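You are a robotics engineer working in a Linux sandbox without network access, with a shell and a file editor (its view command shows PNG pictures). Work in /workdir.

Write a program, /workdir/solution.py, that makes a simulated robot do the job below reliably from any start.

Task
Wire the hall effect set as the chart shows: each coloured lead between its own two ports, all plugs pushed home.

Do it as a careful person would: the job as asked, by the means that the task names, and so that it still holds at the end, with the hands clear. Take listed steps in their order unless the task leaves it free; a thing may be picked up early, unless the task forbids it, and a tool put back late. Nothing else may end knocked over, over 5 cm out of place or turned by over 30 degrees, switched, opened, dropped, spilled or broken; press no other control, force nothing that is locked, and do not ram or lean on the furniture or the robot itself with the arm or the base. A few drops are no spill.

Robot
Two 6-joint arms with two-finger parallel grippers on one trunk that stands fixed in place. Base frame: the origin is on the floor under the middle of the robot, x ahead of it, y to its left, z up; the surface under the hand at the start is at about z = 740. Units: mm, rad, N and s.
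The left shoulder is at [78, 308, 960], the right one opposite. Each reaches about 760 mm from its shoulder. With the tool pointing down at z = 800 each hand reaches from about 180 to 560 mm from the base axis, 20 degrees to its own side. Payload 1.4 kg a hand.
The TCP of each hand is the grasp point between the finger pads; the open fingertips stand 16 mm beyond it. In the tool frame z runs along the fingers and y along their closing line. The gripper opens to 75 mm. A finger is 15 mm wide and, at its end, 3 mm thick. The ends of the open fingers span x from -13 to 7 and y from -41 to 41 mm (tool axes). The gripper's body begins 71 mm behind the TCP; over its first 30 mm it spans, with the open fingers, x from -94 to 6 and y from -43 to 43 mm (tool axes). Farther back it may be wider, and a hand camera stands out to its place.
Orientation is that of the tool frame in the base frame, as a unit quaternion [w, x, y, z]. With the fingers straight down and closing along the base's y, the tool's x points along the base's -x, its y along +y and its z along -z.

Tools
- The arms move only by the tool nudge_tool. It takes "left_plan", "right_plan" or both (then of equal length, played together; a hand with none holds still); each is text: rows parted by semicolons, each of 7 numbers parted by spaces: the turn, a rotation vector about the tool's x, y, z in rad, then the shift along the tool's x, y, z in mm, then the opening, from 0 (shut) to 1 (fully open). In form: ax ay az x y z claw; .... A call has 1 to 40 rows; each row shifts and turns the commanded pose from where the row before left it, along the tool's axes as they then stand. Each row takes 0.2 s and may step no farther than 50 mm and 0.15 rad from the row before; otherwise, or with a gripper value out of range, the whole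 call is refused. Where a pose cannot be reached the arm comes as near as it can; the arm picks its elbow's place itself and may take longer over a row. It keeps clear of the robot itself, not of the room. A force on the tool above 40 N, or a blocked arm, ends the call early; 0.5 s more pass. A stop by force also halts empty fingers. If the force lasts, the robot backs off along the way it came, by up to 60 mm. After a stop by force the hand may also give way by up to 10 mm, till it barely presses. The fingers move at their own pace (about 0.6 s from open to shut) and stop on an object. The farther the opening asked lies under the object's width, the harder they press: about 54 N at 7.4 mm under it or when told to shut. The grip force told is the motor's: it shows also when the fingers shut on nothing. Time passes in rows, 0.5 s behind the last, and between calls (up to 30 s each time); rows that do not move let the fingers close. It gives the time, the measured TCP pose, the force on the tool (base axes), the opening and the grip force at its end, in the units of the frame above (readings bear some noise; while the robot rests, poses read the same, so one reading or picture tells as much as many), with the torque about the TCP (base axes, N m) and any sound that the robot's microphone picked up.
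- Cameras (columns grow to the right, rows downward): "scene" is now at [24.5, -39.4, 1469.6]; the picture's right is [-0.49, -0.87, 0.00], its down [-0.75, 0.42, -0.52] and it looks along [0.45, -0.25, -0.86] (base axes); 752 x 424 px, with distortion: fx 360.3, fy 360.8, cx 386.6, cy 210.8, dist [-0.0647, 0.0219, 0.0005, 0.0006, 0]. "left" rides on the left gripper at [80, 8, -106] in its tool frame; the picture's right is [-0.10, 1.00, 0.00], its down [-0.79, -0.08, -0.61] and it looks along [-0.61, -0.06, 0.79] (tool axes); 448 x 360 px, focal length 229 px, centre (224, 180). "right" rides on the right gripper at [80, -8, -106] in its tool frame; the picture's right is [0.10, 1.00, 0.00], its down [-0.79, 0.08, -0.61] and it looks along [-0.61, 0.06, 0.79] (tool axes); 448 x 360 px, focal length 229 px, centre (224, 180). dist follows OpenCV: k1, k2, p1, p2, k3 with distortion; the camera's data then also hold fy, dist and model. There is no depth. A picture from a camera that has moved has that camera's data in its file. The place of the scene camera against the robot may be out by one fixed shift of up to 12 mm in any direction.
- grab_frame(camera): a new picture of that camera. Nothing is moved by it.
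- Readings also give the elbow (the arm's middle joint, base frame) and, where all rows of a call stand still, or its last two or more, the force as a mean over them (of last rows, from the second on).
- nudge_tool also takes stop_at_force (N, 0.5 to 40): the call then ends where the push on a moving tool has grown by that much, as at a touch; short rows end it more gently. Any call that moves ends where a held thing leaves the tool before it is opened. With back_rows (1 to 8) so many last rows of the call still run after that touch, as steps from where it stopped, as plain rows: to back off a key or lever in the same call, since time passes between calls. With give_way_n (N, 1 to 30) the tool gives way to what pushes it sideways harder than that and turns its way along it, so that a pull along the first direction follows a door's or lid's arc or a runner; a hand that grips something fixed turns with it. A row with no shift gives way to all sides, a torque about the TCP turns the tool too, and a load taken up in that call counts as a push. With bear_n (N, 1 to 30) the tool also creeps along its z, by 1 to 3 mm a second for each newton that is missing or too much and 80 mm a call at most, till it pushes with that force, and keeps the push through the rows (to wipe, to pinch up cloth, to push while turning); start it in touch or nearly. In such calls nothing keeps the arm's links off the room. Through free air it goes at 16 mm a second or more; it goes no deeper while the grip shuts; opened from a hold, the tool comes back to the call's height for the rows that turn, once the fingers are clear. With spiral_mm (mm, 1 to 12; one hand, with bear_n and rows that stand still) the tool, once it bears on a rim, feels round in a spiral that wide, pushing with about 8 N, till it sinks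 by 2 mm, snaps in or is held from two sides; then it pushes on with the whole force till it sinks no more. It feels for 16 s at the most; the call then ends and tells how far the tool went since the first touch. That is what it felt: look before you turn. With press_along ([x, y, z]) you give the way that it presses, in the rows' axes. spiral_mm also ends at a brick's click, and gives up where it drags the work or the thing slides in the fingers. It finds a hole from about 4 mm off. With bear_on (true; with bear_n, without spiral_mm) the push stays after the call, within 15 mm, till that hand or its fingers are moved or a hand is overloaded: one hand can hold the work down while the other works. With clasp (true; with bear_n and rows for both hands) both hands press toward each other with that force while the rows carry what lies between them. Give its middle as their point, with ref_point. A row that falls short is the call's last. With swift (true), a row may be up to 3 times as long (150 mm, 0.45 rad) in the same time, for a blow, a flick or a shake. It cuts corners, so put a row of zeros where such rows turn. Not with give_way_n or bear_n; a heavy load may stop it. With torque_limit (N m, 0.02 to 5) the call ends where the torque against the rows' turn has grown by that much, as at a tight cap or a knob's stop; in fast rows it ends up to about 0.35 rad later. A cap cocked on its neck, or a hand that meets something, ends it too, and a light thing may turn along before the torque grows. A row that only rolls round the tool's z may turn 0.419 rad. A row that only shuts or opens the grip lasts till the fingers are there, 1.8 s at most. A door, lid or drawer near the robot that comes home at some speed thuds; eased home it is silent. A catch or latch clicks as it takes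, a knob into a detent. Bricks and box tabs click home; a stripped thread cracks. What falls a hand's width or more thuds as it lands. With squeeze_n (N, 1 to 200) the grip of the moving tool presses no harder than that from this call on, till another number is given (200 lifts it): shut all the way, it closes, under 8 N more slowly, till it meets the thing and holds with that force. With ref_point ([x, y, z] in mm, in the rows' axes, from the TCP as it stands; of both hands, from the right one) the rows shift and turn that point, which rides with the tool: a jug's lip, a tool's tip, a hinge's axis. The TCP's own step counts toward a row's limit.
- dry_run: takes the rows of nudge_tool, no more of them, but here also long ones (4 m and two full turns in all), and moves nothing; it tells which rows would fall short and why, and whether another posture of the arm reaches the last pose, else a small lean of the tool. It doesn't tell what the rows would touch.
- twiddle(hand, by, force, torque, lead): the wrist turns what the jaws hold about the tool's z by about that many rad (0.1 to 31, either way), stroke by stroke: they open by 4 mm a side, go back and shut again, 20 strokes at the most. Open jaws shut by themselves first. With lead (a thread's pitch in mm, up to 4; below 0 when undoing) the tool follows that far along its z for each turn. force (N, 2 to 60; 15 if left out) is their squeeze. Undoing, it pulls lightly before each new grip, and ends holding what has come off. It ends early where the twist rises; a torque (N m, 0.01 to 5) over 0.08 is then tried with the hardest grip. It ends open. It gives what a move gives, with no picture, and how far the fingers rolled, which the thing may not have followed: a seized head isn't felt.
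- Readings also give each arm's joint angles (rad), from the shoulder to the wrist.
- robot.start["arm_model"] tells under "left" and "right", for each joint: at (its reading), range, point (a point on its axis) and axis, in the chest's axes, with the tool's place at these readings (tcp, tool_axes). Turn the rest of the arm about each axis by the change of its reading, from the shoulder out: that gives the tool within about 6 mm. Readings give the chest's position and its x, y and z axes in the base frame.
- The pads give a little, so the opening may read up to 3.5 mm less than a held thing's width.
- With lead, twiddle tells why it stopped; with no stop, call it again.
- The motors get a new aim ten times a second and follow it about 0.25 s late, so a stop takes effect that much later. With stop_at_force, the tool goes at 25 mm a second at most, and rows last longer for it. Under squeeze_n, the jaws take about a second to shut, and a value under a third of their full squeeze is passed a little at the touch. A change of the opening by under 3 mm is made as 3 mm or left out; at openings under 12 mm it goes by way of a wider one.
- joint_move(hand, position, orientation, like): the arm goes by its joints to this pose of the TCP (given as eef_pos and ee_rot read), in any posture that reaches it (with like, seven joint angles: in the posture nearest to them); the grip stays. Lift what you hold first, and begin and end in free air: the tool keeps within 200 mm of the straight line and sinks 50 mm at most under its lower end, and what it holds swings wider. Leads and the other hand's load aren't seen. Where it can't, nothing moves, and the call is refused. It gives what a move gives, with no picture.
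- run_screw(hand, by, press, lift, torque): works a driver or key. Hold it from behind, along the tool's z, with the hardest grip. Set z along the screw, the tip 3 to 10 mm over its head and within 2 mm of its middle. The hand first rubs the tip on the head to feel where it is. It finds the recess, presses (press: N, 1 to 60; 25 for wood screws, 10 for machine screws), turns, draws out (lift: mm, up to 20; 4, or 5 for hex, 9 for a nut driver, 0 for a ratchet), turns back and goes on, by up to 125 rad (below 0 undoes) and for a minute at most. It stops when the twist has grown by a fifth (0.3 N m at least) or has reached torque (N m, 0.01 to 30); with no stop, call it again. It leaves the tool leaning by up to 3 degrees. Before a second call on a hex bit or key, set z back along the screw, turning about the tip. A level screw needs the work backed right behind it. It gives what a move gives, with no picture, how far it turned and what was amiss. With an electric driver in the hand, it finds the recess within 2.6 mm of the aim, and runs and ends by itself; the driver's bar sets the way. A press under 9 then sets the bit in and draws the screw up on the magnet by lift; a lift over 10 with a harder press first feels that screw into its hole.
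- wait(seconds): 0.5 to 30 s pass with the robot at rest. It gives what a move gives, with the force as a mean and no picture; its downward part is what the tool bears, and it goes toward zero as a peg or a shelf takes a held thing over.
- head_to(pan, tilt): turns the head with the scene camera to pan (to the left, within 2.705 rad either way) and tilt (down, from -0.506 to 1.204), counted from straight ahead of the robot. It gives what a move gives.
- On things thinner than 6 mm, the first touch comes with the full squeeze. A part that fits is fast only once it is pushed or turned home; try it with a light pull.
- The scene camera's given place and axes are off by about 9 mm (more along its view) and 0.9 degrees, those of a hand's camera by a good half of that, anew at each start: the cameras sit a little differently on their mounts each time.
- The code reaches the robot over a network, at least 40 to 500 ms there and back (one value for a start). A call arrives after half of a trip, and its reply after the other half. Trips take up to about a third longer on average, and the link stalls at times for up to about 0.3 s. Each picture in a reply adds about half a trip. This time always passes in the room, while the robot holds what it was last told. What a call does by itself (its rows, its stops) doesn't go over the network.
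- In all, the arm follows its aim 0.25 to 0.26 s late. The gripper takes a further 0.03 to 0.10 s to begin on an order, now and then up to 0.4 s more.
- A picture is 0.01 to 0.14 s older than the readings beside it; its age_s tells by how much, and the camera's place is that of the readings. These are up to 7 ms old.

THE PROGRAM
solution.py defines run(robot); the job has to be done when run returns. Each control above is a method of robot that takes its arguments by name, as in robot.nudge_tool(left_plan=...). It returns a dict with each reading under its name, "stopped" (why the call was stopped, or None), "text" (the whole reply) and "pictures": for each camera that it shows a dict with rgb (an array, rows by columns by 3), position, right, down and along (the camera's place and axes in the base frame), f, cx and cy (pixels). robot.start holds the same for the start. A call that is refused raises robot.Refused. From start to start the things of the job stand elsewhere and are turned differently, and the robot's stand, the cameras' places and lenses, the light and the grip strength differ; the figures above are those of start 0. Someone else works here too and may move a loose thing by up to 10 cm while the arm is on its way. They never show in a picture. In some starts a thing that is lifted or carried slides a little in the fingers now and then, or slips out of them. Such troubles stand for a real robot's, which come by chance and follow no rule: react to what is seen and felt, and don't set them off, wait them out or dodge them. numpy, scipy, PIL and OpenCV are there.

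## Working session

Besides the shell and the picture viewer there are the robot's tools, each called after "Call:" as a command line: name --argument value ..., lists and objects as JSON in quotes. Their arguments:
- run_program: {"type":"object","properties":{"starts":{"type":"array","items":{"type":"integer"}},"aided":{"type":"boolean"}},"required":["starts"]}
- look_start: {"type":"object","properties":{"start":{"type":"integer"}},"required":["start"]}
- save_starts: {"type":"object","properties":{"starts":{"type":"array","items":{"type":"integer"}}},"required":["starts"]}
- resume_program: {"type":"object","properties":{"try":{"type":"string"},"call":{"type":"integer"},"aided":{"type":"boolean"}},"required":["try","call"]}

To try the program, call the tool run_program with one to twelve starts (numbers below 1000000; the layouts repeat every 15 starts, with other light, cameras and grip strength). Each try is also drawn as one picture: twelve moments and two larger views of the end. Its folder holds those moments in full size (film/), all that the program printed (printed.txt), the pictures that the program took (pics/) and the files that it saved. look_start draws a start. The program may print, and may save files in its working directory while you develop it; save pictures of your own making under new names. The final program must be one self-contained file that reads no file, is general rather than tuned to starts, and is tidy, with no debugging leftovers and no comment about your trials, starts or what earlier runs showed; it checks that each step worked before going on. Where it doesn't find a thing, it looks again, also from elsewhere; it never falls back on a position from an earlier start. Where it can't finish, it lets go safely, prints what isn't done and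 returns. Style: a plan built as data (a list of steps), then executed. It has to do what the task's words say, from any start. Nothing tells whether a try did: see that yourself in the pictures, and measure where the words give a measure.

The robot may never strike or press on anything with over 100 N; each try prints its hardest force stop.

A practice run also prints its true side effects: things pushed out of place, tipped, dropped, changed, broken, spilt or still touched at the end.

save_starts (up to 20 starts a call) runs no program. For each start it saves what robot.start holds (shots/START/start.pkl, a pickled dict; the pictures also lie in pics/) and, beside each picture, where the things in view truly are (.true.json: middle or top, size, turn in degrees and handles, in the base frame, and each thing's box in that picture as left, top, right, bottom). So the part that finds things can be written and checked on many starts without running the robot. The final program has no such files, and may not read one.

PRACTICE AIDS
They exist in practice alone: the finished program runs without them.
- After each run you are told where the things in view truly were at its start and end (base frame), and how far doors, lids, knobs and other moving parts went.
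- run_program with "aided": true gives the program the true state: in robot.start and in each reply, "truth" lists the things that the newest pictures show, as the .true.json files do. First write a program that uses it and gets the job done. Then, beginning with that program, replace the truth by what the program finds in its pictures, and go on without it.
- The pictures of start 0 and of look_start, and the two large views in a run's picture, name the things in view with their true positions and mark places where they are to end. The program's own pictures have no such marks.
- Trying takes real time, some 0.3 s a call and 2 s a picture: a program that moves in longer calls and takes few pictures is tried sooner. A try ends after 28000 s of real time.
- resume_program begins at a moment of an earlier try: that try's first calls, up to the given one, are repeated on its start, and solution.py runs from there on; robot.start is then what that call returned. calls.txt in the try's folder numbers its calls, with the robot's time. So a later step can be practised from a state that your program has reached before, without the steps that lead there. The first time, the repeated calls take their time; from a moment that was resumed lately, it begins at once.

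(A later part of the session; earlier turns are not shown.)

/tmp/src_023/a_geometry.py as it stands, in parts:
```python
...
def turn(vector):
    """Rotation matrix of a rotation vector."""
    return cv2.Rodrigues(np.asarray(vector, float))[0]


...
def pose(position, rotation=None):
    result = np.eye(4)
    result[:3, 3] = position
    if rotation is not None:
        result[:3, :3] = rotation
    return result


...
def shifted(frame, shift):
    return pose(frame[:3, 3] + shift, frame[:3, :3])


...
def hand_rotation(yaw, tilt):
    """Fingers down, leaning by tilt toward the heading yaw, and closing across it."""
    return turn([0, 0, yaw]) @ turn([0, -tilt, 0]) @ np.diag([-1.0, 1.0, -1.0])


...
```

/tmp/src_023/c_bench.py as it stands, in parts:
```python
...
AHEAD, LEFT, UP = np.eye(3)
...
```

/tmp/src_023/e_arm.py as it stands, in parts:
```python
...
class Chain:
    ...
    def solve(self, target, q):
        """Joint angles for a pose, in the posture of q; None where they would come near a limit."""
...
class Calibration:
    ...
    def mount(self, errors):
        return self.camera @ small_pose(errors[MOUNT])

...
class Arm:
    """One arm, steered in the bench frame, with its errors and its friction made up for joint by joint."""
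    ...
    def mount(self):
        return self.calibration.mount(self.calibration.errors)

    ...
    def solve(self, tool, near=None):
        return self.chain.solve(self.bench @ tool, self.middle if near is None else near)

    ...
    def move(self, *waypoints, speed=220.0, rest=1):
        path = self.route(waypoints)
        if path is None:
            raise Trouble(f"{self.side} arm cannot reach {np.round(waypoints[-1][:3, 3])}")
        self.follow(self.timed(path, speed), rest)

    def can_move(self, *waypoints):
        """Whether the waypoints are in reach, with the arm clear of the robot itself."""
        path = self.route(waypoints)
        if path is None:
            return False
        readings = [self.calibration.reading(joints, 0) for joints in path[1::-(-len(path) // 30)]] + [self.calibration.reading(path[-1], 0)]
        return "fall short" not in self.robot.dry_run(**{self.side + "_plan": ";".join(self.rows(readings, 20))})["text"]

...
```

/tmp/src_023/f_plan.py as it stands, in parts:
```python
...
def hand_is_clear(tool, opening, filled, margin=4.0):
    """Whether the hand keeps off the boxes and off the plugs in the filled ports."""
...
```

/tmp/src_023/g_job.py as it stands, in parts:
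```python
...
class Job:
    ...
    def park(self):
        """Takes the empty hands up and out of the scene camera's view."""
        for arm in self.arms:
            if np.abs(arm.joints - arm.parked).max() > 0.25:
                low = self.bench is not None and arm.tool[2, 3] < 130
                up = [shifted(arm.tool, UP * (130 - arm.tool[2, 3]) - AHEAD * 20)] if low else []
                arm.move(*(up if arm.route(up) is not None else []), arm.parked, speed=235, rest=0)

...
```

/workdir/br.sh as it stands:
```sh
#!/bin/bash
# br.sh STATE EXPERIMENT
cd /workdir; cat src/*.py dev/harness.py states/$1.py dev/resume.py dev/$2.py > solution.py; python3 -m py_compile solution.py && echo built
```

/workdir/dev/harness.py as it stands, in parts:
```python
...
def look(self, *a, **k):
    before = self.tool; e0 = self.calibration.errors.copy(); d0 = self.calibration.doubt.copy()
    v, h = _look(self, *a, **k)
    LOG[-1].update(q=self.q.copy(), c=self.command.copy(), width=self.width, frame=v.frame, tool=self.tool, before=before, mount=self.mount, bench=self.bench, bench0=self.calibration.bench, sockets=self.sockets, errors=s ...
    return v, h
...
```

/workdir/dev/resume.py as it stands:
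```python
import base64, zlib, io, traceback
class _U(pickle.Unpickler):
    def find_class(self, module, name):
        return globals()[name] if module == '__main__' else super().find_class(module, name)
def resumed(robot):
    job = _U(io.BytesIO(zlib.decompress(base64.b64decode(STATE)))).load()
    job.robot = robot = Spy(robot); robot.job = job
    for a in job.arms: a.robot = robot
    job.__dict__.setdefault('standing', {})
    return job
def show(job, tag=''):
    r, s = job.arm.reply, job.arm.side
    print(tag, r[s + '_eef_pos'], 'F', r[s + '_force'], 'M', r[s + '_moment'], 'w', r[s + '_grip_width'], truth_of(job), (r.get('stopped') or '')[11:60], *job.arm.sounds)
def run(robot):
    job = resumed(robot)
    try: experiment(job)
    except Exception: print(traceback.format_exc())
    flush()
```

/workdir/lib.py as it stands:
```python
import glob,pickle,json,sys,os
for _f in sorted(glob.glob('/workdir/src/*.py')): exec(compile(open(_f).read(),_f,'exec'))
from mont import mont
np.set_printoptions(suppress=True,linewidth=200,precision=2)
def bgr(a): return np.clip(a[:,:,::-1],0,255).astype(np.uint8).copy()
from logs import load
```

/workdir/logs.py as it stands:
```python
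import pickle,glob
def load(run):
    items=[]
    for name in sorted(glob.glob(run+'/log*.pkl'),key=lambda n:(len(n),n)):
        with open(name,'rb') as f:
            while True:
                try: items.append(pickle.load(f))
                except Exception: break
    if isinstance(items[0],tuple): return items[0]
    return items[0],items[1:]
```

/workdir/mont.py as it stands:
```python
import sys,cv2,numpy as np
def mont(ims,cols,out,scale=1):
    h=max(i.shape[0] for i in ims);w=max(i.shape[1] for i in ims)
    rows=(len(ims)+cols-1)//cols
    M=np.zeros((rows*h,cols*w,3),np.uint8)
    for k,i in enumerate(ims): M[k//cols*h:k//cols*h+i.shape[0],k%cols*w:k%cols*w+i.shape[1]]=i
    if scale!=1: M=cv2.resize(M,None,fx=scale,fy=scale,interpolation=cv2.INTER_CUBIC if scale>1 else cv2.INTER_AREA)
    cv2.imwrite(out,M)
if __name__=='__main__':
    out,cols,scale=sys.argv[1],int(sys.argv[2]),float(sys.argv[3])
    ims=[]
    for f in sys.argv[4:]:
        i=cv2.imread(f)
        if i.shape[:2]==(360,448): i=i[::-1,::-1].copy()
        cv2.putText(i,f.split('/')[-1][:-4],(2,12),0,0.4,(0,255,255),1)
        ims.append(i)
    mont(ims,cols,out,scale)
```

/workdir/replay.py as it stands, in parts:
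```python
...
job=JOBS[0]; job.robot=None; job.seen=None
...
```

```bash
cd /workdir; for k in 32 33 34 35 36 38; do echo == $k; grep -v '^ *$' runs/023_start$k/printed.txt | grep -E 'MOVED|home|pull|reseat|lead:|stopped|heard' | cut -c1-150 | sed 's/^    home//' | tr '\n' '|' ; echo; done
```

```text
== 32
 14:9.9(-5) 17:10.3(-4) 20:14.8!(0) 20:14.3!(0)| 14:13.0!(0) 17:11.5!(0)| 14:6.9!(0) 17:8.9!(0)| 14:13.2(-4) 17:15.3(-2) 20:17.0!(0) 20:15.7!(0)|red lead: the plug did not go into port 1 as it was held| 14:10.9(-4) 17:15.5!(0) 20:14.6!(0)| 14:11.8(-4) 17:12.3(-4) 20:16.1!(0) 20:15.0!(0)| 14:15.4!(0) 17:15.5!(0)| 14:14.5!(0) 17:13.6!(0)| 14:13.3! 17:14.8!| 14:10.0 17:10.2 20:10.5 22:12.6 24:14.4! 20:13.7!|    358 stopped in row 2 (left hand): the force on the tool passed its limit at 40 N (the readings are from | 14:12.7(-2) 17:15.2!(0) 20:16.6!(0)| 14:10.6(-5) 17:11.5(-4) 20:15.2!(0) 20:13.8!(0)|
== 33
 14:9.9(-5) 17:10.0(-4) 20:14.3!(0) 20:13.7!(0)| 14:16.8!(0) 17:16.7!(0)| 14:14.9!(0) 17:14.7!(0)| 14:10.3(-4) 17:14.1!(0) 20:13.1!(0)| 14:14.9! 17:16.7!| 14:10.3 17:10.8 20:14.7! 20:14.2!| 14:11.3(-4) 17:11.5(-4) 20:15.4!(0) 20:15.0!(0)| 14:10.0(-5) 17:10.5(-4) 20:14.4!(0) 20:14.9!(0)| 14:12.3(-5) 17:13.0(-5) 20:13.6(-4) 22:13.8(-4) 24:17.5!(0) 20:20.3!(0)|white lead: the white plug at -103, -60, turned 41 lies too close to another cord| 14:17.6!(0) 17:17.4!(0)| 14:16.1!(0) 17:17.6!(0)| 14:12.6(-4) 17:16.5!(0) 20:16.2!(0)|
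== 34
 14:15.2! 17:16.0!|    102 stopped in row 8 (left hand): the force on the tool passed its limit at 40 N (the readings are from | 14:12.9 17:13.5 20:13.7 22:13.9 24:14.1 UNSEATED|    pull -3:14.0 STAYS |green lead: the plug stands in port GUARD short of home|[157 #108] reseat 0| 14:15.0! 17:15.6!| 14:11.6(-4) 17:11.3(-4) 20:15.6!(0) 20:14.9!(0)| 14:7.9(-7) 17:8.6(-6) 20:14.3!(-1) 20:13.7!(0)| 14:10.9(-4) 17:11.4(-4) 20:15.2!(0) 20:15.0!(0)|red lead: the red plug at -135, 79, turned -42 lies too close to another cord|red lead: the red plug at -106, 285, turned 46 lies too close to another cord| 14:13.9(-5) 17:14.2(-4) 20:14.8(-4) 22:18.6!(0) 20:18.8!(0)| 14:11.5(-4) 17:11.9(-4) 20:16.0!(0) 20:18.5!(0)|blue lead: the blue plug at -115, -182, turned -70 cannot be taken as it lies|blue lead: the blue plug at -106, -129, turned -38 is not there|blue lead: the plug did not go into port LO as it was held| 14:11.4(-5) 17:14.0(-2) 20:16.1!(0) 20:16.0!(0)|    626 heard: thud|    626 stopped in row 14 (right hand): the held thing left the tool; the commanded pose is now the measured|white lead: right arm: stopped in row 14 (right hand): the held thing left the tool; the commanded pose is now the measured one| 14:16.0!(0) 17:16.1!(0)| 14:13.9(-5) 17:14.3(-4) 20:14.6(-4) 22:18.5!(0) 20:19.0!(0)| 14:15.9!(0) 17:16.5!(0)| 14:14.0(-2) 17:16.2!(0) 20:16.4!(0)|
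== 35
 14:15.2!(0) 17:14.7!(0)| 14:10.0(-5) 17:10.2(-4) 20:14.4!(0) 20:13.9!(0)| 14:9.6(-4) 17:10.0(-4) 20:14.0!(0) 20:12.9!(0)| 14:9.6(-5) 17:9.9(-4) 20:11.9(-2) 22:14.6!(0) 20:15.8!(0)|white lead: the plug did not go into port PROBE as it was held| 14:16.5!(0) 17:15.8!(0)| 14:6.3(-10) 17:7.2(-9) 20:8.0(-8) 22:10.8(-6) 24:12.2(-4) UNSEATED|    pull -3:13.6(-5) STAYS ([538.0, -222.0, 777.0], -91.0, 88)|white lead: the plug stands in port PROBE short of home|[413 #250] reseat 8| 14:14.8!(0) 17:13.8!(0)| 14:14.5! 17:14.6!| 14:16.2! 17:15.5!|    319 stopped in row 1 (left hand): the force on the tool passed its limit at 40 N (the readings are from |blue lead: the plug did not go into port 4 as it was held| 14:9.5(-5) 17:9.7(-4) 20:10.4(-4) 22:13.0!(-1) 20:13.2!(0)| 14:10.5(-4) 17:10.7(-4) 20:14.8!(0) 20:13.7!(0)| 14:10.3(-5) 17:14.7!(0) 20:14.7!(0)| 14:11.1(-6) 17:12.4(-5) 20:13.3(-4) 22:17.2!(0) 20:16.6!(0)|
== 36
 14:15.0! 17:14.4!| 14:13.6 17:17.5! 20:16.9!| 14:12.4(-5) 17:13.8(-3) 20:17.0!(0) 20:17.0!(0)|    136 stopped in row 2 (right hand): the force on the tool passed its limit at 40 N (the readings are from| 14:16.7!(0) 17:16.0!(0)| 14:15.2!(0) 17:14.4!(0)| 14:11.6(-5) 17:11.8(-4) 20:16.0!(0) 20:15.6!(0)|red lead: the red plug at -103, 215, turned -22 lies too close to another cord| 14:11.0(-4) 17:14.8!(0) 20:15.4!(0)|red lead: the red plug at -118, 32, turned -61 lies too close to another cord|red lead: the red plug at -118, 32, turned -60 lies too close to another cord| 14:9.8(-5) 17:9.9(-4) 20:14.4!(0) 20:15.0!(0)|yellow lead: the yellow plug at -124, -115, turned 6 lies too close to another cord|    341 stopped in row 16 (right hand): the force on the tool passed its limit at 40 N (the readings are fro|yellow lead: right arm: stopped in row 16 (right hand): the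 force on the tool passed its limit at 40 N (the readings are from after the stop); the com| 14:11.1(-4) 17:11.1(-4) 20:14.6!(0) 20:15.2!(0)| 14:10.3(-7) 17:12.3(-5) 20:15.6(-2) 22:16.9!(0) 20:17.0!(0)| 14:9.9(-5) 17:10.5(-4) 20:10.9(-4) 22:14.9!(0) 20:18.3!(0)| 14:15.1!(0) 17:14.6!(0)|
== 38
 14:14.6!(0) 17:13.6!(0)| 14:10.4(-5) 17:10.8(-4) 20:11.1(-4) 22:15.0!(0) 20:14.8!(0)| 14:10.2(-5) 17:10.8(-4) 20:11.3(-3) 22:14.6!(0) 20:15.7!(0)| 14:13.0!(0) 17:15.3!(0)| 14:10.6(-4) 17:11.1(-4) 20:15.0!(0) 20:17.3!(0)| 14:10.7(-5) 17:10.9(-4) 20:11.1(-4) 22:11.3(-4) 24:12.6(-2) UNSEATED|    pull -3:13.7(-3) STAYS ([540.0, -305.0, 776.0], -91.0, 90)|blue lead: the plug stands in port LO short of home|[416 #222] reseat 10| 14:12.5(-2) 17:14.4!(0) 20:14.3!(0)| 14:10.2 17:10.2 20:11.7 22:14.3! 20:16.9!|green lead: the green plug at -81, 24, turned -55 lies too close to another cord|green lead: the plug did not go into port GUARD as it was held|    302 stopped in row 1 (left hand): the force on the tool passed its limit at 40 N (the readings are from | 14:9.9 17:10.4 20:12.1 22:14.1! 20:12.9!|    339 stopped in row 17 (left hand): the force on the tool passed its limit at 41 N (the readings are from|white lead: left arm: stopped in row 17 (left hand): the force on the tool passed its limit at 41 N (the readings are from after the stop); the comman|    403 stopped in row 8 (right hand): the force on the tool passed its limit at 40 N (the readings are from| 14:10.5(-7) 17:10.8(-7) 20:11.5(-6) 22:11.4(-6) 24:12.3(-6) UNSEATED|    pull -3:11.1(-8) STAYS ([535.0, -172.0, 775.0], 87.0, 91)|white lead: the plug stands in port PROBE short of home|[790 #409] reseat 8| 14:15.3(-5) 17:18.4!(-1) 20:19.2!(-1)|    MOVED #419 white PROBE None -> [542.0, -173.0, 775.0]| 14:11.2(-5) 17:11.9(-5) 20:12.3(-4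) 22:12.7(-4) 24:14.2(-3) UNSEATED|    pull -3:14.9(-3) STAYS ([540.0, -350.0, 776.0], -91.0, 90)|white lead: the plug stands in port FIELD short of home|[879 #453] reseat 11| 14:13.4!(0) 17:14.0!(0)| 14:14.9!(0) 17:15.3!(0)|yellow lead: the yellow plug at -129, -44, turned 6 lies too close to another cord|yellow lead: the yellow plug at -130, -44, turned 6 lies too close to another cord|yellow lead: the yellow plug at -117, 9, turned -17 lies too close to another cord|yellow lead: the yellow plug at -118, 9, turned -17 lies too close to another cord|yellow lead: the yellow plug at -153, -147, turned -89 lies too close to another cord|yellow lead: the hand is held back by 17 mm| 14:15.5(-4) 17:19.5!(0) 20:20.0!(0)|
```

```bash
cd /workdir; cat hp.py; cat sc2.py; cat an9.py; ls -la runs/023_start38; tail -25 runs/023_start38/calls.txt | cut -c1-100
```

```text
# hp.py run:call ... : whole hand pictures (upright) at or after a call
from lib import *
ims=[];cache={}
for a in sys.argv[1:]:
    run,call=a.split(':'); run='runs/'+run.replace('_','_start')
    if run not in cache: cache={run:load(run)}
    st,LOG=cache[run]
    l=next(l for l in LOG if l['kind']=='pic' and l['call']>=int(call))
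    im=np.clip(np.asarray(l['pic']['rgb'],np.float32)/255,0,1)**0.6*255
    im=bgr(im)
    if l['cam']!='scene': im=im[::-1,::-1].copy()
    im=cv2.resize(im,None,fx=1.5,fy=1.5,interpolation=cv2.INTER_CUBIC)
    cv2.putText(im,f"{a} {l['call']}",(2,12),0,.5,(0,255,255),1); ims.append(im)
mont(ims,2,'v/a.png')
# sc2.py run:call ... : last scene picture before a call, warped on the plane of the ports (z=35), with a mm grid
from lib import *
ims=[];cache={}
for a in sys.argv[1:]:
    run,call=a.split(':'); run='runs/'+run.replace('_','_start')
    if run not in cache: cache={run:load(run)}
    st,LOG=cache[run]
    l=[l for l in LOG if l['kind']=='pic' and l['cam']=='scene' and l['call']<=int(call)][-1]
    v=View(l['pic']); bench,fit=find_bench(v); v=v.moved(inverse(bench)@v.frame)
    g=plane_grid(np.array([30.,350,35]),-LEFT,-AHEAD,np.arange(0,700,.5),np.arange(0,170,.5))
    im=bgr(np.clip(sample(v.rgb,v.project(g))/255,0,1)**.7*255)
    for x in (0,-20,-40,-60): im[(30-x)*2,::8]=(255,0,255)
    cv2.putText(im,f"{a} {l['call']}",(2,12),0,.5,(0,255,255),1); ims.append(im)
mont(ims,1,'v/a.png')
# an9.py RUN lo hi [colour] : replies between two calls
from lib import *
st,LOG=load('runs/'+sys.argv[1].replace('_','_start')); lo,hi=int(sys.argv[2]),int(sys.argv[3]); colour=sys.argv[4] if len(sys.argv)>4 else ''
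for l in LOG:
    if l['kind']=='call' and lo<=l['call']<=hi and l['name'] in('nudge_tool',):
        r=l['reply']; side=l['kw'].get('hand') or ('left' if 'left_plan' in l['kw'] else 'right')
        n=len(l['kw'].get(side+'_plan','').split(';'))
        T=[t for t in r.get('truth') or [] if t['name']==colour+' plug']
        t=min(T,key=lambda t:np.linalg.norm(np.array(t['centre'])-r[side+'_eef_pos'])) if T else None
        print(l['call'],side[0],n,r[side+'_eef_pos'],'F',r[side+'_force'],'M',r[side+'_moment'],'w',r[side+'_grip_width'],r[side+'_gripper_force'],t and (t['centre'],t['yaw'],t.get('tilt')),(r.get('stopped') or '')[11:50],*[x for x in r['text'].splitlines() if x.startswith('heard')])
total 60356
drwxr-xr-x  4 agent agent     4096 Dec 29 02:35 .
drwxr-xr-x 69 agent agent     4096 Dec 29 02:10 ..
-rw-r--r--  1 agent agent    13934 Jan  1  1970 calls.txt
drwxr-xr-x  2 agent agent     4096 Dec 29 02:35 film
-rw-r--r--  1 agent agent  1486173 Jan  1  1970 film.png
-rw-r--r--  1 agent agent 25196004 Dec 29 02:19 log.pkl
-rw-r--r--  1 agent agent 25307896 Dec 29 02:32 log1.pkl
-rw-r--r--  1 agent agent  9649752 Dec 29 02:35 log2.pkl
drwxr-xr-x  2 agent agent    12288 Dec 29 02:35 pics
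-rw-r--r--  1 agent agent    11360 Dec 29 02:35 printed.txt
-rw-r--r--  1 agent agent    95079 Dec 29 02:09 solution.py
594 1162.0 s nudge_tool
595 1165.8 s nudge_tool
596 1166.9 s joint_move
597 1171.0 s nudge_tool
598 1172.1 s joint_move
599 1174.0 s nudge_tool
600 1175.8 s nudge_tool
601 1177.3 s nudge_tool
602 1179.0 s nudge_tool
603 1182.2 s nudge_tool
604 1182.6 s dry_run
605 1185.8 s nudge_tool
606 1186.2 s grab_frame
607 1186.7 s dry_run
608 1189.0 s nudge_tool
609 1189.4 s grab_frame
610 1193.2 s nudge_tool
611 1193.8 s dry_run
612 1196.8 s nudge_tool
613 1197.1 s grab_frame
614 1197.7 s dry_run
615 1200.0 s nudge_tool
616 1200.3 s grab_frame
617 1204.0 s nudge_tool
618 1204.3 s grab_frame
```

```bash
cd /workdir; python3 hp.py 023_38:606 023_38:609 023_38:613 023_38:616; grep -v '^ *$' runs/023_start38/printed.txt | cut -c1-230 | sed -n '30,75p'
```

```text
    home 14:12.5(-2) 17:14.4!(0) 20:14.3!(0)
[448 #239] pick right green plug at -138, -301, turned -7 tilt 0.5 back False cost 0.7
[463 #246] lift_out [-89.22  47.99 465.  ]
[475 #249] insert 3
    try SHIELD #251 fit 0.60 pitch -0 pin [ 0.   0.4 -0. ] sock 2 roll 0.55 touch [2.3 0.5 1.5]  3:3.4 11:5.4 13W:10.1 IN
    home 14:10.2 17:10.2 20:11.7 22:14.3! 20:16.9!
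[522 #272] pick left green plug at -90, 40, turned -54 tilt 0.5 back False cost 0.8
green lead: the green plug at -81, 24, turned -55 lies too close to another cord
[535 #277] pick left green plug at -90, 40, turned -54 tilt 0.5 back False cost 5.8
    held risk 5.7 width 9.7
[550 #284] insert 0
    look #287 fit 0.43 pitch 6 pin [-2.2 -0.4  4. ] sock 0  9.7
[554 #287] set_down left green plug at -140, 300, turned 0 tilt 0.5 back False cost 6.0
green lead: the plug did not go into port GUARD as it was held
[568 #296] pick left green plug at -164, 310, turned 22 tilt 0.5 back False cost 1.0
    302 stopped in row 1 (left hand): the force on the tool passed its limit at 40 N (the readings are from 
[585 #305] insert 0
    try GUARD #308 fit 0.56 pitch 1 pin [-0.7 -0.1  0.7] sock 0 roll 0.0 touch [2.2 0.1 0.3]  3:2.4 11:3.4 13W:9.5 IN
    home 14:9.9 17:10.4 20:12.1 22:14.1! 20:12.9!
[631 #330] pick left white plug at -93, 138, turned -36 tilt 0.3 back False cost 3.1
    held risk 3.7 width 9.9
[649 #337] lift_out [-92.06   8.92 465.  ]
    339 stopped in row 17 (left hand): the force on the tool passed its limit at 41 N (the readings are from
white lead: left arm: stopped in row 17 (left hand): the force on the tool passed its limit at 41 N (the readings are from after the stop); the commanded pose is now the measured one
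[655 #340] set_down left white plug at -87, 136, turned -36 tilt 0.3 back False cost 3.1
[667 #349] pick left white cord at -136, 183, turned -36 tilt 0.25 back False cost 6.5 lead 60 plug [-92. 151.]
    held risk 0.6 width 1.5
[683 #356] draw_out left white cord at -194, -45, turned 0 tilt 0.25 back False cost 6.5 lead 60 plug [-140.  -45.]
[698 #364] pick right white plug at -150, -14, turned 29 tilt 0.5 back False cost 0.7
[713 #371] lift_out [ -84.45 -288.13  465.  ]
[725 #374] insert 8
    try PROBE #376 fit 0.52 pitch -0 pin [0.8 1.6 1.6] sock 3 roll 0.0 touch [ 1.5 -0.2 -0.2] ([523.0, -173.0, 776.0], 77.0, 98) 3:5.3(-16) 11:5.4(-16) miss
    try PROBE #383 fit 0.51 pitch 5 pin [-1.3 -0.1  3.7] sock 3 roll 0.0 touch [2.9 0.3 2.5] ([526.0, -172.0, 779.0], 86.0, 93) 3:3.1(-16) 11:3.2(-16) miss
    try PROBE #390 fit 0.50 pitch 6 pin [-2.1  0.5  4.1] sock 3 roll 0.0 touch [ 0.9  0.5 -2.6] ([525.0, -172.0, 774.0], 85.0, 93) 3:4.1(-14) 11:10.8(-8) IN
    403 stopped in row 8 (right hand): the force on the tool passed its limit at 40 N (the readings are from
    home 14:10.5(-7) 17:10.8(-7) 20:11.5(-6) 22:11.4(-6) 24:12.3(-6) UNSEATED
    pull -3:11.1(-8) STAYS ([535.0, -172.0, 775.0], 87.0, 91)
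white lead: the plug stands in port PROBE short of home
[790 #409] reseat 8
    home 14:15.3(-5) 17:18.4!(-1) 20:19.2!(-1)
    MOVED #419 white PROBE None -> [542.0, -173.0, 775.0]
[821 #424] pick right white plug at -98, -256, turned -29 tilt 0.5 back False cost 0.9
[836 #431] insert 11
    try FIELD #434 fit 0.46 pitch -3 pin [ 0.8  0.4 -1.3] sock 1 roll 0.0 touch [ 1.1 -0.5 -1.9] ([526.0, -351.0, 773.0], -91.0, 92) 3:4.3(-13) 11:9.9(-7) IN
    home 14:11.2(-5) 17:11.9(-5) 20:12.3(-4) 22:12.7(-4) 24:14.2(-3) UNSEATED
    pull -3:14.9(-3) STAYS ([540.0, -350.0, 776.0], -91.0, 90)
```

View /workdir/v/a.png

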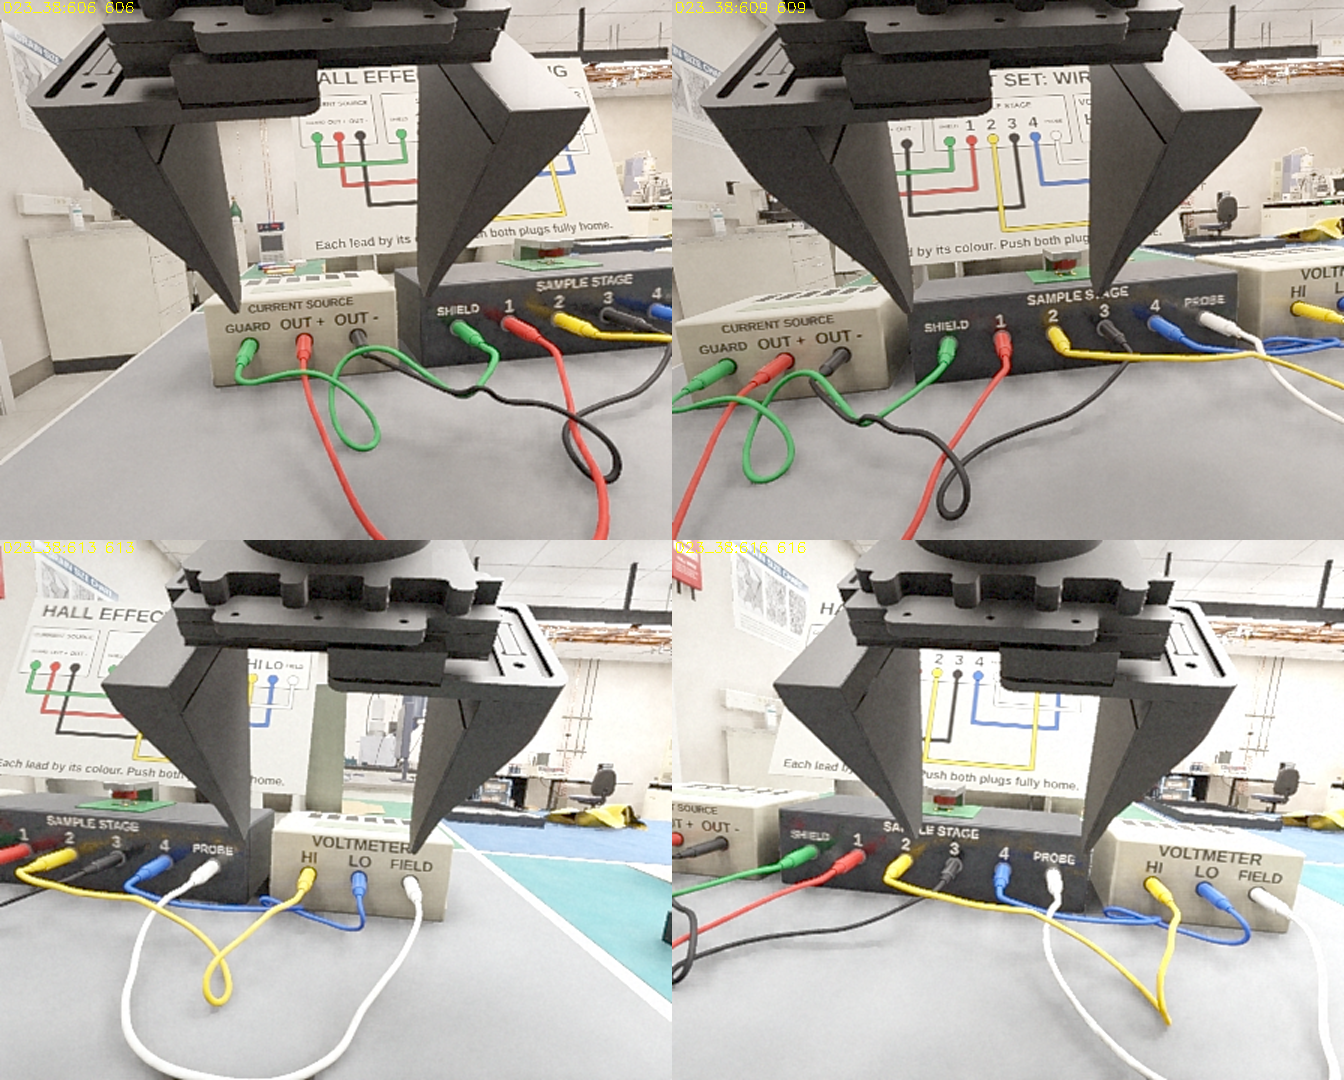

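```bash
cd /workdir; cat lib.py; python3 - <<'E'
from lib import *
st,LOG=load('runs/023_start38')
print(st['arm_model']['left']['range'])
import glob
for r in sorted(glob.glob('runs/023*'))+['runs/022_start39','runs/017_start25']:
    st,LOG=load(r)
    l=[l for l in LOG if l['kind']=='pic' and 'bench' in l][-1]
    print(r,l['bench'][:3,3].round(), round(math.atan2(l['bench'][1,0],l['bench'][0,0]),3))
E
grep -h -o 'red plug middle \[[0-9.]*, [-0-9.]*, 776' /dev/null; python3 - <<'E'
import json,glob
for f in sorted(glob.glob('/workdir/shots/*/'),key=lambda s:int(s.split('/')[-2]))[:15]:
    j=glob.glob(f+'pics/*scene*.true.json')
    T=json.load(open(j[0]))
    T=T if isinstance(T,list) else T.get('things',T)
    print(f.split('/')[-2],[(t['name'],t.get('centre') or t.get('top')) for t in T if 'plug' not in t['name'] and 'lead' not in t['name']][:4])
E
```

```text
import glob,pickle,json,sys,os
for _f in sorted(glob.glob('/workdir/src/*.py')): exec(compile(open(_f).read(),_f,'exec'))
from mont import mont
np.set_printoptions(suppress=True,linewidth=200,precision=2)
def bgr(a): return np.clip(a[:,:,::-1],0,255).astype(np.uint8).copy()
from logs import load
[[-2.58309, 3.01942], [-1.53589, 2.05949], [0.0, 0.0], [0.03491, 3.05433], [-1.53589, 1.53589], [0.03491, 3.10669], [-2.05949, 2.05949]]
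runs/023_start32 [551.  -7. 740.] 0.002
runs/023_start33 [561. -10. 739.] -0.003
runs/023_start34 [497. -55. 740.] 0.005
runs/023_start35 [ 549. -114.  741.] -0.006
runs/023_start36 [ 499. -106.  741.] 0.004
runs/023_start38 [580. -52. 740.] 0.007
runs/022_start39 [ 544. -108.  740.] -0.001
runs/017_start25 [ 484. -111.  740.] 0.0
0 []
1 []
2 []
3 []
4 []
5 []
6 []
7 []
8 []
9 []
10 []
11 []
12 []
13 []
14 []
```

```bash
cd /workdir; cat > tv.py <<'E'
from lib import *
st,LOG=load('runs/023_start38')
class R: start=st
arms=[Arm(R,s) for s in('left','right')]
for bx,by in((560,-110),(560,-10),(510,-110)):
  print('bench',bx,by)
  for arm in arms:
    arm.calibration.bench=pose([bx,by,740])
    for name,yaw in (('inward',-arm.outward),('outward',arm.outward)):
      for yw,tilt,lean in ((1.57,0,0.0),(1.57,0,.3),(1.57,0,.5),(1.57,0.3,.4),(1.57,0.5,.4),(1.9,0,.4),(1.3,0,.3),(1.3,0.3,.3),(1.57,-0.3,.4),(1.57,-0.3,.6)):
        R_=turn([0,-lean,0])@hand_rotation(yaw*yw,tilt)
        ok=[]
        for cy in range(-400,401,20):
            off=R_@arm.mount[:3,3]
            tool=pose(np.array([-18,cy,0])-off*[1,1,0]+UP*102,R_)
            q=arm.solve(tool)
            if q is not None and hand_is_clear(tool,0,[],8): ok.append(cy)
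        print(arm.side,name,yw,tilt,lean,'cam z %.0f tcp x %.0f'%(102+off[2],tool[0,3]),(ok[0],ok[-1],len(ok)) if ok else None)
E
python3 tv.py
```

```text
bench 560 -110
left inward 1.57 0 0.0 cam z 209 tcp x -26 (360, 400, 3)
left inward 1.57 0 0.3 cam z 206 tcp x 6 (260, 400, 8)
left inward 1.57 0 0.5 cam z 199 tcp x 27 (220, 400, 10)
left inward 1.57 0.3 0.4 cam z 177 tcp x 6 (180, 400, 12)
left inward 1.57 0.5 0.4 cam z 156 tcp x -3 (140, 400, 14)
left inward 1.9 0 0.4 cam z 213 tcp x -7 (180, 400, 12)
left inward 1.3 0 0.3 cam z 200 tcp x 27 (320, 400, 5)
left inward 1.3 0.3 0.3 cam z 171 tcp x 26 (240, 400, 9)
left inward 1.57 -0.3 0.4 cam z 221 tcp x 24 (300, 400, 6)
left inward 1.57 -0.3 0.6 cam z 210 tcp x 47 (260, 400, 8)
left outward 1.57 0 0.0 cam z 209 tcp x -10 (140, 400, 14)
left outward 1.57 0 0.3 cam z 202 tcp x 21 (120, 400, 15)
left outward 1.57 0 0.5 cam z 192 tcp x 40 (120, 400, 15)
left outward 1.57 0.3 0.4 cam z 171 tcp x 20 (160, 400, 13)
left outward 1.57 0.5 0.4 cam z 150 tcp x 11 (200, 400, 11)
left outward 1.9 0 0.4 cam z 208 tcp x 6 (300, 400, 6)
left outward 1.3 0 0.3 cam z 196 tcp x 41 (120, 400, 15)
left outward 1.3 0.3 0.3 cam z 166 tcp x 40 (120, 400, 15)
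left outward 1.57 -0.3 0.4 cam z 215 tcp x 38 (100, 400, 16)
left outward 1.57 -0.3 0.6 cam z 201 tcp x 59 (80, 400, 17)
right inward 1.57 0 0.0 cam z 205 tcp x -25 (-400, -120, 15)
right inward 1.57 0 0.3 cam z 202 tcp x 6 (-400, -40, 19)
right inward 1.57 0 0.5 cam z 195 tcp x 25 (-400, 0, 17)
right inward 1.57 0.3 0.4 cam z 174 tcp x 5 (-400, 40, 23)
right inward 1.57 0.5 0.4 cam z 154 tcp x -4 (-380, 80, 24)
right inward 1.9 0 0.4 cam z 209 tcp x -7 (-300, 40, 18)
right inward 1.3 0 0.3 cam z 196 tcp x 25 (-400, -140, 14)
right inward 1.3 0.3 0.3 cam z 168 tcp x 24 (-400, -20, 16)
right inward 1.57 -0.3 0.4 cam z 216 tcp x 22 (-400, -100, 16)
right inward 1.57 -0.3 0.6 cam z 206 tcp x 44 (-400, -120, 15)
right outward 1.57 0 0.0 cam z 205 tcp x -11 (-200, 80, 15)
right outward 1.57 0 0.3 cam z 198 tcp x 19 (-320, 40, 19)
right outward 1.57 0 0.5 cam z 189 tcp x 38 (-360, 40, 21)
right outward 1.57 0.3 0.4 cam z 168 tcp x 18 (-400, 60, 24)
right outward 1.57 0.5 0.4 cam z 148 tcp x 9 (-400, 20, 22)
right outward 1.9 0 0.4 cam z 203 tcp x 5 (-400, -80, 17)
right outward 1.3 0 0.3 cam z 192 tcp x 39 (-260, 20, 15)
right outward 1.3 0.3 0.3 cam z 164 tcp x 37 (-340, 40, 20)
right outward 1.57 -0.3 0.4 cam z 210 tcp x 36 (-280, 120, 16)
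right outward 1.57 -0.3 0.6 cam z 198 tcp x 56 (-320, 140, 19)
bench 560 -10
left inward 1.57 0 0.0 cam z 209 tcp x -26 (260, 400, 8)
left inward 1.57 0 0.3 cam z 206 tcp x 6 (160, 400, 13)
left inward 1.57 0 0.5 cam z 199 tcp x 27 (140, 400, 14)
left inward 1.57 0.3 0.4 cam z 177 tcp x 6 (80, 400, 17)
left inward 1.57 0.5 0.4 cam z 156 tcp x -3 (40, 400, 19)
left inward 1.9 0 0.4 cam z 213 tcp x -7 (80, 400, 17)
left inward 1.3 0 0.3 cam z 200 tcp x 27 (220, 400, 10)
left inward 1.3 0.3 0.3 cam z 171 tcp x 26 (160, 400, 13)
left inward 1.57 -0.3 0.4 cam z 221 tcp x 24 (200, 400, 11)
left inward 1.57 -0.3 0.6 cam z 210 tcp x 47 (160, 400, 13)
left outward 1.57 0 0.0 cam z 209 tcp x -10 (40, 320, 15)
left outward 1.57 0 0.3 cam z 202 tcp x 21 (20, 400, 20)
left outward 1.57 0 0.5 cam z 192 tcp x 40 (20, 400, 20)
left outward 1.57 0.3 0.4 cam z 171 tcp x 20 (60, 400, 18)
left outward 1.57 0.5 0.4 cam z 150 tcp x 11 (100, 400, 16)
left outward 1.9 0 0.4 cam z 208 tcp x 6 (200, 400, 11)
left outward 1.3 0 0.3 cam z 196 tcp x 41 (20, 360, 18)
left outward 1.3 0.3 0.3 cam z 166 tcp x 40 (20, 400, 20)
left outward 1.57 -0.3 0.4 cam z 215 tcp x 38 (0, 400, 21)
left outward 1.57 -0.3 0.6 cam z 201 tcp x 59 (0, 400, 21)
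right inward 1.57 0 0.0 cam z 205 tcp x -25 (-400, -220, 10)
right inward 1.57 0 0.3 cam z 202 tcp x 6 (-400, -140, 14)
right inward 1.57 0 0.5 cam z 195 tcp x 25 (-400, -140, 14)
right inward 1.57 0.3 0.4 cam z 174 tcp x 5 (-400, -60, 18)
right inward 1.57 0.5 0.4 cam z 154 tcp x -4 (-400, -20, 20)
right inward 1.9 0 0.4 cam z 209 tcp x -7 (-400, -60, 18)
right inward 1.3 0 0.3 cam z 196 tcp x 25 (-400, -200, 11)
right inward 1.3 0.3 0.3 cam z 168 tcp x 24 (-400, -160, 13)
right inward 1.57 -0.3 0.4 cam z 216 tcp x 22 (-400, -180, 12)
right inward 1.57 -0.3 0.6 cam z 206 tcp x 44 (-400, -140, 14)
right outward 1.57 0 0.0 cam z 205 tcp x -11 (-300, -20, 15)
right outward 1.57 0 0.3 cam z 198 tcp x 19 (-400, -20, 20)
right outward 1.57 0 0.5 cam z 189 tcp x 38 (-400, 0, 21)
right outward 1.57 0.3 0.4 cam z 168 tcp x 18 (-400, -40, 19)
right outward 1.57 0.5 0.4 cam z 148 tcp x 9 (-400, -80, 17)
right outward 1.9 0 0.4 cam z 203 tcp x 5 (-400, -180, 12)
right outward 1.3 0 0.3 cam z 192 tcp x 39 (-360, 0, 19)
right outward 1.3 0.3 0.3 cam z 164 tcp x 37 (-400, 0, 21)
right outward 1.57 -0.3 0.4 cam z 210 tcp x 36 (-380, 0, 20)
right outward 1.57 -0.3 0.6 cam z 198 tcp x 56 (-400, 0, 21)
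bench 510 -110
left inward 1.57 0 0.0 cam z 209 tcp x -26 (260, 400, 8)
left inward 1.57 0 0.3 cam z 206 tcp x 6 (200, 400, 11)
left inward 1.57 0 0.5 cam z 199 tcp x 27 (180, 400, 12)
left inward 1.57 0.3 0.4 cam z 177 tcp x 6 (140, 400, 14)
left inward 1.57 0.5 0.4 cam z 156 tcp x -3 (80, 400, 17)
left inward 1.9 0 0.4 cam z 213 tcp x -7 (140, 400, 14)
left inward 1.3 0 0.3 cam z 200 tcp x 27 (240, 400, 9)
left inward 1.3 0.3 0.3 cam z 171 tcp x 26 (180, 400, 12)
left inward 1.57 -0.3 0.4 cam z 221 tcp x 24 (240, 400, 9)
left inward 1.57 -0.3 0.6 cam z 210 tcp x 47 (200, 400, 11)
left outward 1.57 0 0.0 cam z 209 tcp x -10 (140, 400, 14)
left outward 1.57 0 0.3 cam z 202 tcp x 21 (140, 400, 14)
left outward 1.57 0 0.5 cam z 192 tcp x 40 (140, 400, 14)
left outward 1.57 0.3 0.4 cam z 171 tcp x 20 (180, 400, 12)
left outward 1.57 0.5 0.4 cam z 150 tcp x 11 (220, 400, 10)
left outward 1.9 0 0.4 cam z 208 tcp x 6 (300, 400, 6)
left outward 1.3 0 0.3 cam z 196 tcp x 41 (20, 400, 20)
left outward 1.3 0.3 0.3 cam z 166 tcp x 40 (40, 400, 19)
left outward 1.57 -0.3 0.4 cam z 215 tcp x 38 (120, 400, 15)
left outward 1.57 -0.3 0.6 cam z 201 tcp x 59 (100, 400, 16)
right inward 1.57 0 0.0 cam z 205 tcp x -25 (-400, -40, 19)
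right inward 1.57 0 0.3 cam z 202 tcp x 6 (-400, 20, 22)
right inward 1.57 0 0.5 cam z 195 tcp x 25 (-400, 60, 20)
right inward 1.57 0.3 0.4 cam z 174 tcp x 5 (-400, 100, 26)
right inward 1.57 0.5 0.4 cam z 154 tcp x -4 (-380, 140, 27)
right inward 1.9 0 0.4 cam z 209 tcp x -7 (-300, 80, 20)
right inward 1.3 0 0.3 cam z 196 tcp x 25 (-400, -20, 16)
right inward 1.3 0.3 0.3 cam z 168 tcp x 24 (-400, 60, 20)
right inward 1.57 -0.3 0.4 cam z 216 tcp x 22 (-400, 0, 17)
right inward 1.57 -0.3 0.6 cam z 206 tcp x 44 (-400, 20, 17)
right outward 1.57 0 0.0 cam z 205 tcp x -11 (-320, 80, 21)
right outward 1.57 0 0.3 cam z 198 tcp x 19 (-380, 40, 22)
right outward 1.57 0 0.5 cam z 189 tcp x 38 (-400, 40, 23)
right outward 1.57 0.3 0.4 cam z 168 tcp x 18 (-400, 40, 23)
right outward 1.57 0.5 0.4 cam z 148 tcp x 9 (-400, 0, 21)
right outward 1.9 0 0.4 cam z 203 tcp x 5 (-400, -80, 17)
right outward 1.3 0 0.3 cam z 192 tcp x 39 (-340, 200, 23)
right outward 1.3 0.3 0.3 cam z 164 tcp x 37 (-400, 180, 25)
right outward 1.57 -0.3 0.4 cam z 210 tcp x 36 (-360, 0, 19)
right outward 1.57 -0.3 0.6 cam z 198 tcp x 56 (-380, 120, 21)
```

```bash
cd /workdir; time python3 replay.py 023_38 617 | tail -3; cat > dev/x2.py <<'E'
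def series(job, tilt, lean, cx, ys):
    for arm in job.arms:
        job.park()
        rot = turn([0, -lean, 0]) @ hand_rotation(-arm.outward * 1.57, tilt)
        first = True
        for y in ys:
            tool = pose(np.array([cx, arm.outward * y, 0]) - (rot @ arm.mount[:3, 3]) * [1, 1, 0] + UP * 102, rot)
            way = [shifted(tool, [-60, 0, 40]), tool] if first else [tool]
            if arm.can_move(*way):
                arm.opening = 40.0; first = False
                arm.move(*way, rest=2); arm.look([])
                print(arm.side, y, job.robot.calls, (arm.tool @ arm.mount)[:3, 3])
        arm.move(shifted(arm.tool, [-60, 0, 40]))
def experiment(job):
    series(job, 0.5, 0.4, -15, (370, 280, 190, 100))
    series(job, 0.25, 0.4, -30, (340, 250, 160, 70))
    job.park()
E
./br.sh 023_38_617 x2
```

```text
yellow lead: the yellow plug at -153, -147, turned -89 lies too close to another cord
yellow lead: the hand is held back by 17 mm
{1: 'red', 4: 'red', 6: 'black', 2: 'black', 7: 'blue', 10: 'blue', 3: 'green', 0: 'green', 8: 'white', 11: 'white', 5: 'yellow', 9: 'yellow'} yellow plug at -138, -122, turned -79 right
built
real	0m40.981s
user	0m40.935s
sys	0m0.408s
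```

Call:
resume_program --try "023_start38" --call 617 --aided true

```text
start 38: the program ran to its end; ended at 1292 s after 53 calls; force stops 3, the hardest at 41 N; side effects: none; picture: runs/024_start38/film.png
truly, at the start (base frame, mm): blue lead middle [336.0, 244.0, 744.0]; blue plug middle [427.0, 331.0, 745.0], turned -65.0 degrees; blue plug middle [455.0, 248.0, 746.0], turned -64.0 degrees; red lead middle [386.0, 180.0, 743.0]; red plug middle [508.0, 211.0, 745.0], turned -94.0 degrees; red plug middle [492.0, 128.0, 745.0], turned -95.0 degrees; white lead middle [354.0, 108.0, 743.0]; white plug middle [471.0, 74.0, 745.0], turned -125.0 degrees; white plug middle [422.0, 6.0, 745.0], turned -126.0 degrees; black lead middle [379.0, -113.0, 743.0]; black plug middle [492.0, -65.0, 745.0], turned -87.0 degrees; black plug middle [496.0, -150.0, 745.0], turned -87.0 degrees; yellow lead middle [261.0, -199.0, 743.0]; yellow plug middle [372.0, -146.0, 746.0], turned -86.0 degrees; yellow plug middle [378.0, -235.0, 745.0], turned -86.0 degrees; green lead middle [319.0, -302.0, 743.0]
truly, at the end (base frame, mm): blue lead middle [514.0, -231.0, 761.0]; blue plug middle [543.0, -128.0, 776.0], turned -90.0 degrees; blue plug middle [543.0, -305.0, 776.0], turned -90.0 degrees; red lead middle [437.0, 102.0, 759.0]; red plug middle [543.0, 185.0, 776.0], turned -90.0 degrees; red plug middle [543.0, 7.0, 776.0], turned -90.0 degrees; white lead middle [439.0, -250.0, 756.0]; white plug middle [542.0, -173.0, 776.0], turned 90.0 degrees; white plug middle [543.0, -350.0, 776.0], turned -90.0 degrees; black lead middle [464.0, 34.0, 764.0]; black plug middle [543.0, -83.0, 776.0], turned -90.0 degrees; black plug middle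 [543.0, 140.0, 776.0], turned -90.0 degrees; yellow lead middle [472.0, -173.0, 768.0]; yellow plug middle [543.0, -260.0, 776.0], turned -90.0 degrees; yellow plug middle [543.0, -38.0, 776.0], turned -90.0 degrees; green lead middle [484.0, 140.0, 771.0]
left 370 3 [-13.76 370.97 151.92]
left 280 6 [-16.1  280.12 151.41]
left 190 9 [-15.08 189.12 153.14]
left 100 12 [-15.97  99.35 151.8 ]
right 370 17 [ -16.85 -372.45  161.72]
right 280 20 [ -13.24 -279.11  167.29]
right 190 23 [ -14.36 -190.43  162.56]
right 100 26 [ -16.58 -101.77  160.56]
left 340 31 [-30.49 340.88 174.17]
left 250 34 [-29.37 249.81 176.29]
left 160 37 [-29.05 159.51 175.14]
right 340 42 [ -29.46 -341.11  186.76]
right 250 45 [ -29.32 -249.22  188.52]
right 160 48 [ -32.21 -159.44  189.28]
right 70 51 [-29.6  -69.64 188.25]
```

```bash
cd /workdir; python3 hp.py 024_38:3 024_38:12 024_38:20 024_38:26 024_38:34 024_38:48
```

```text
(no output)
```

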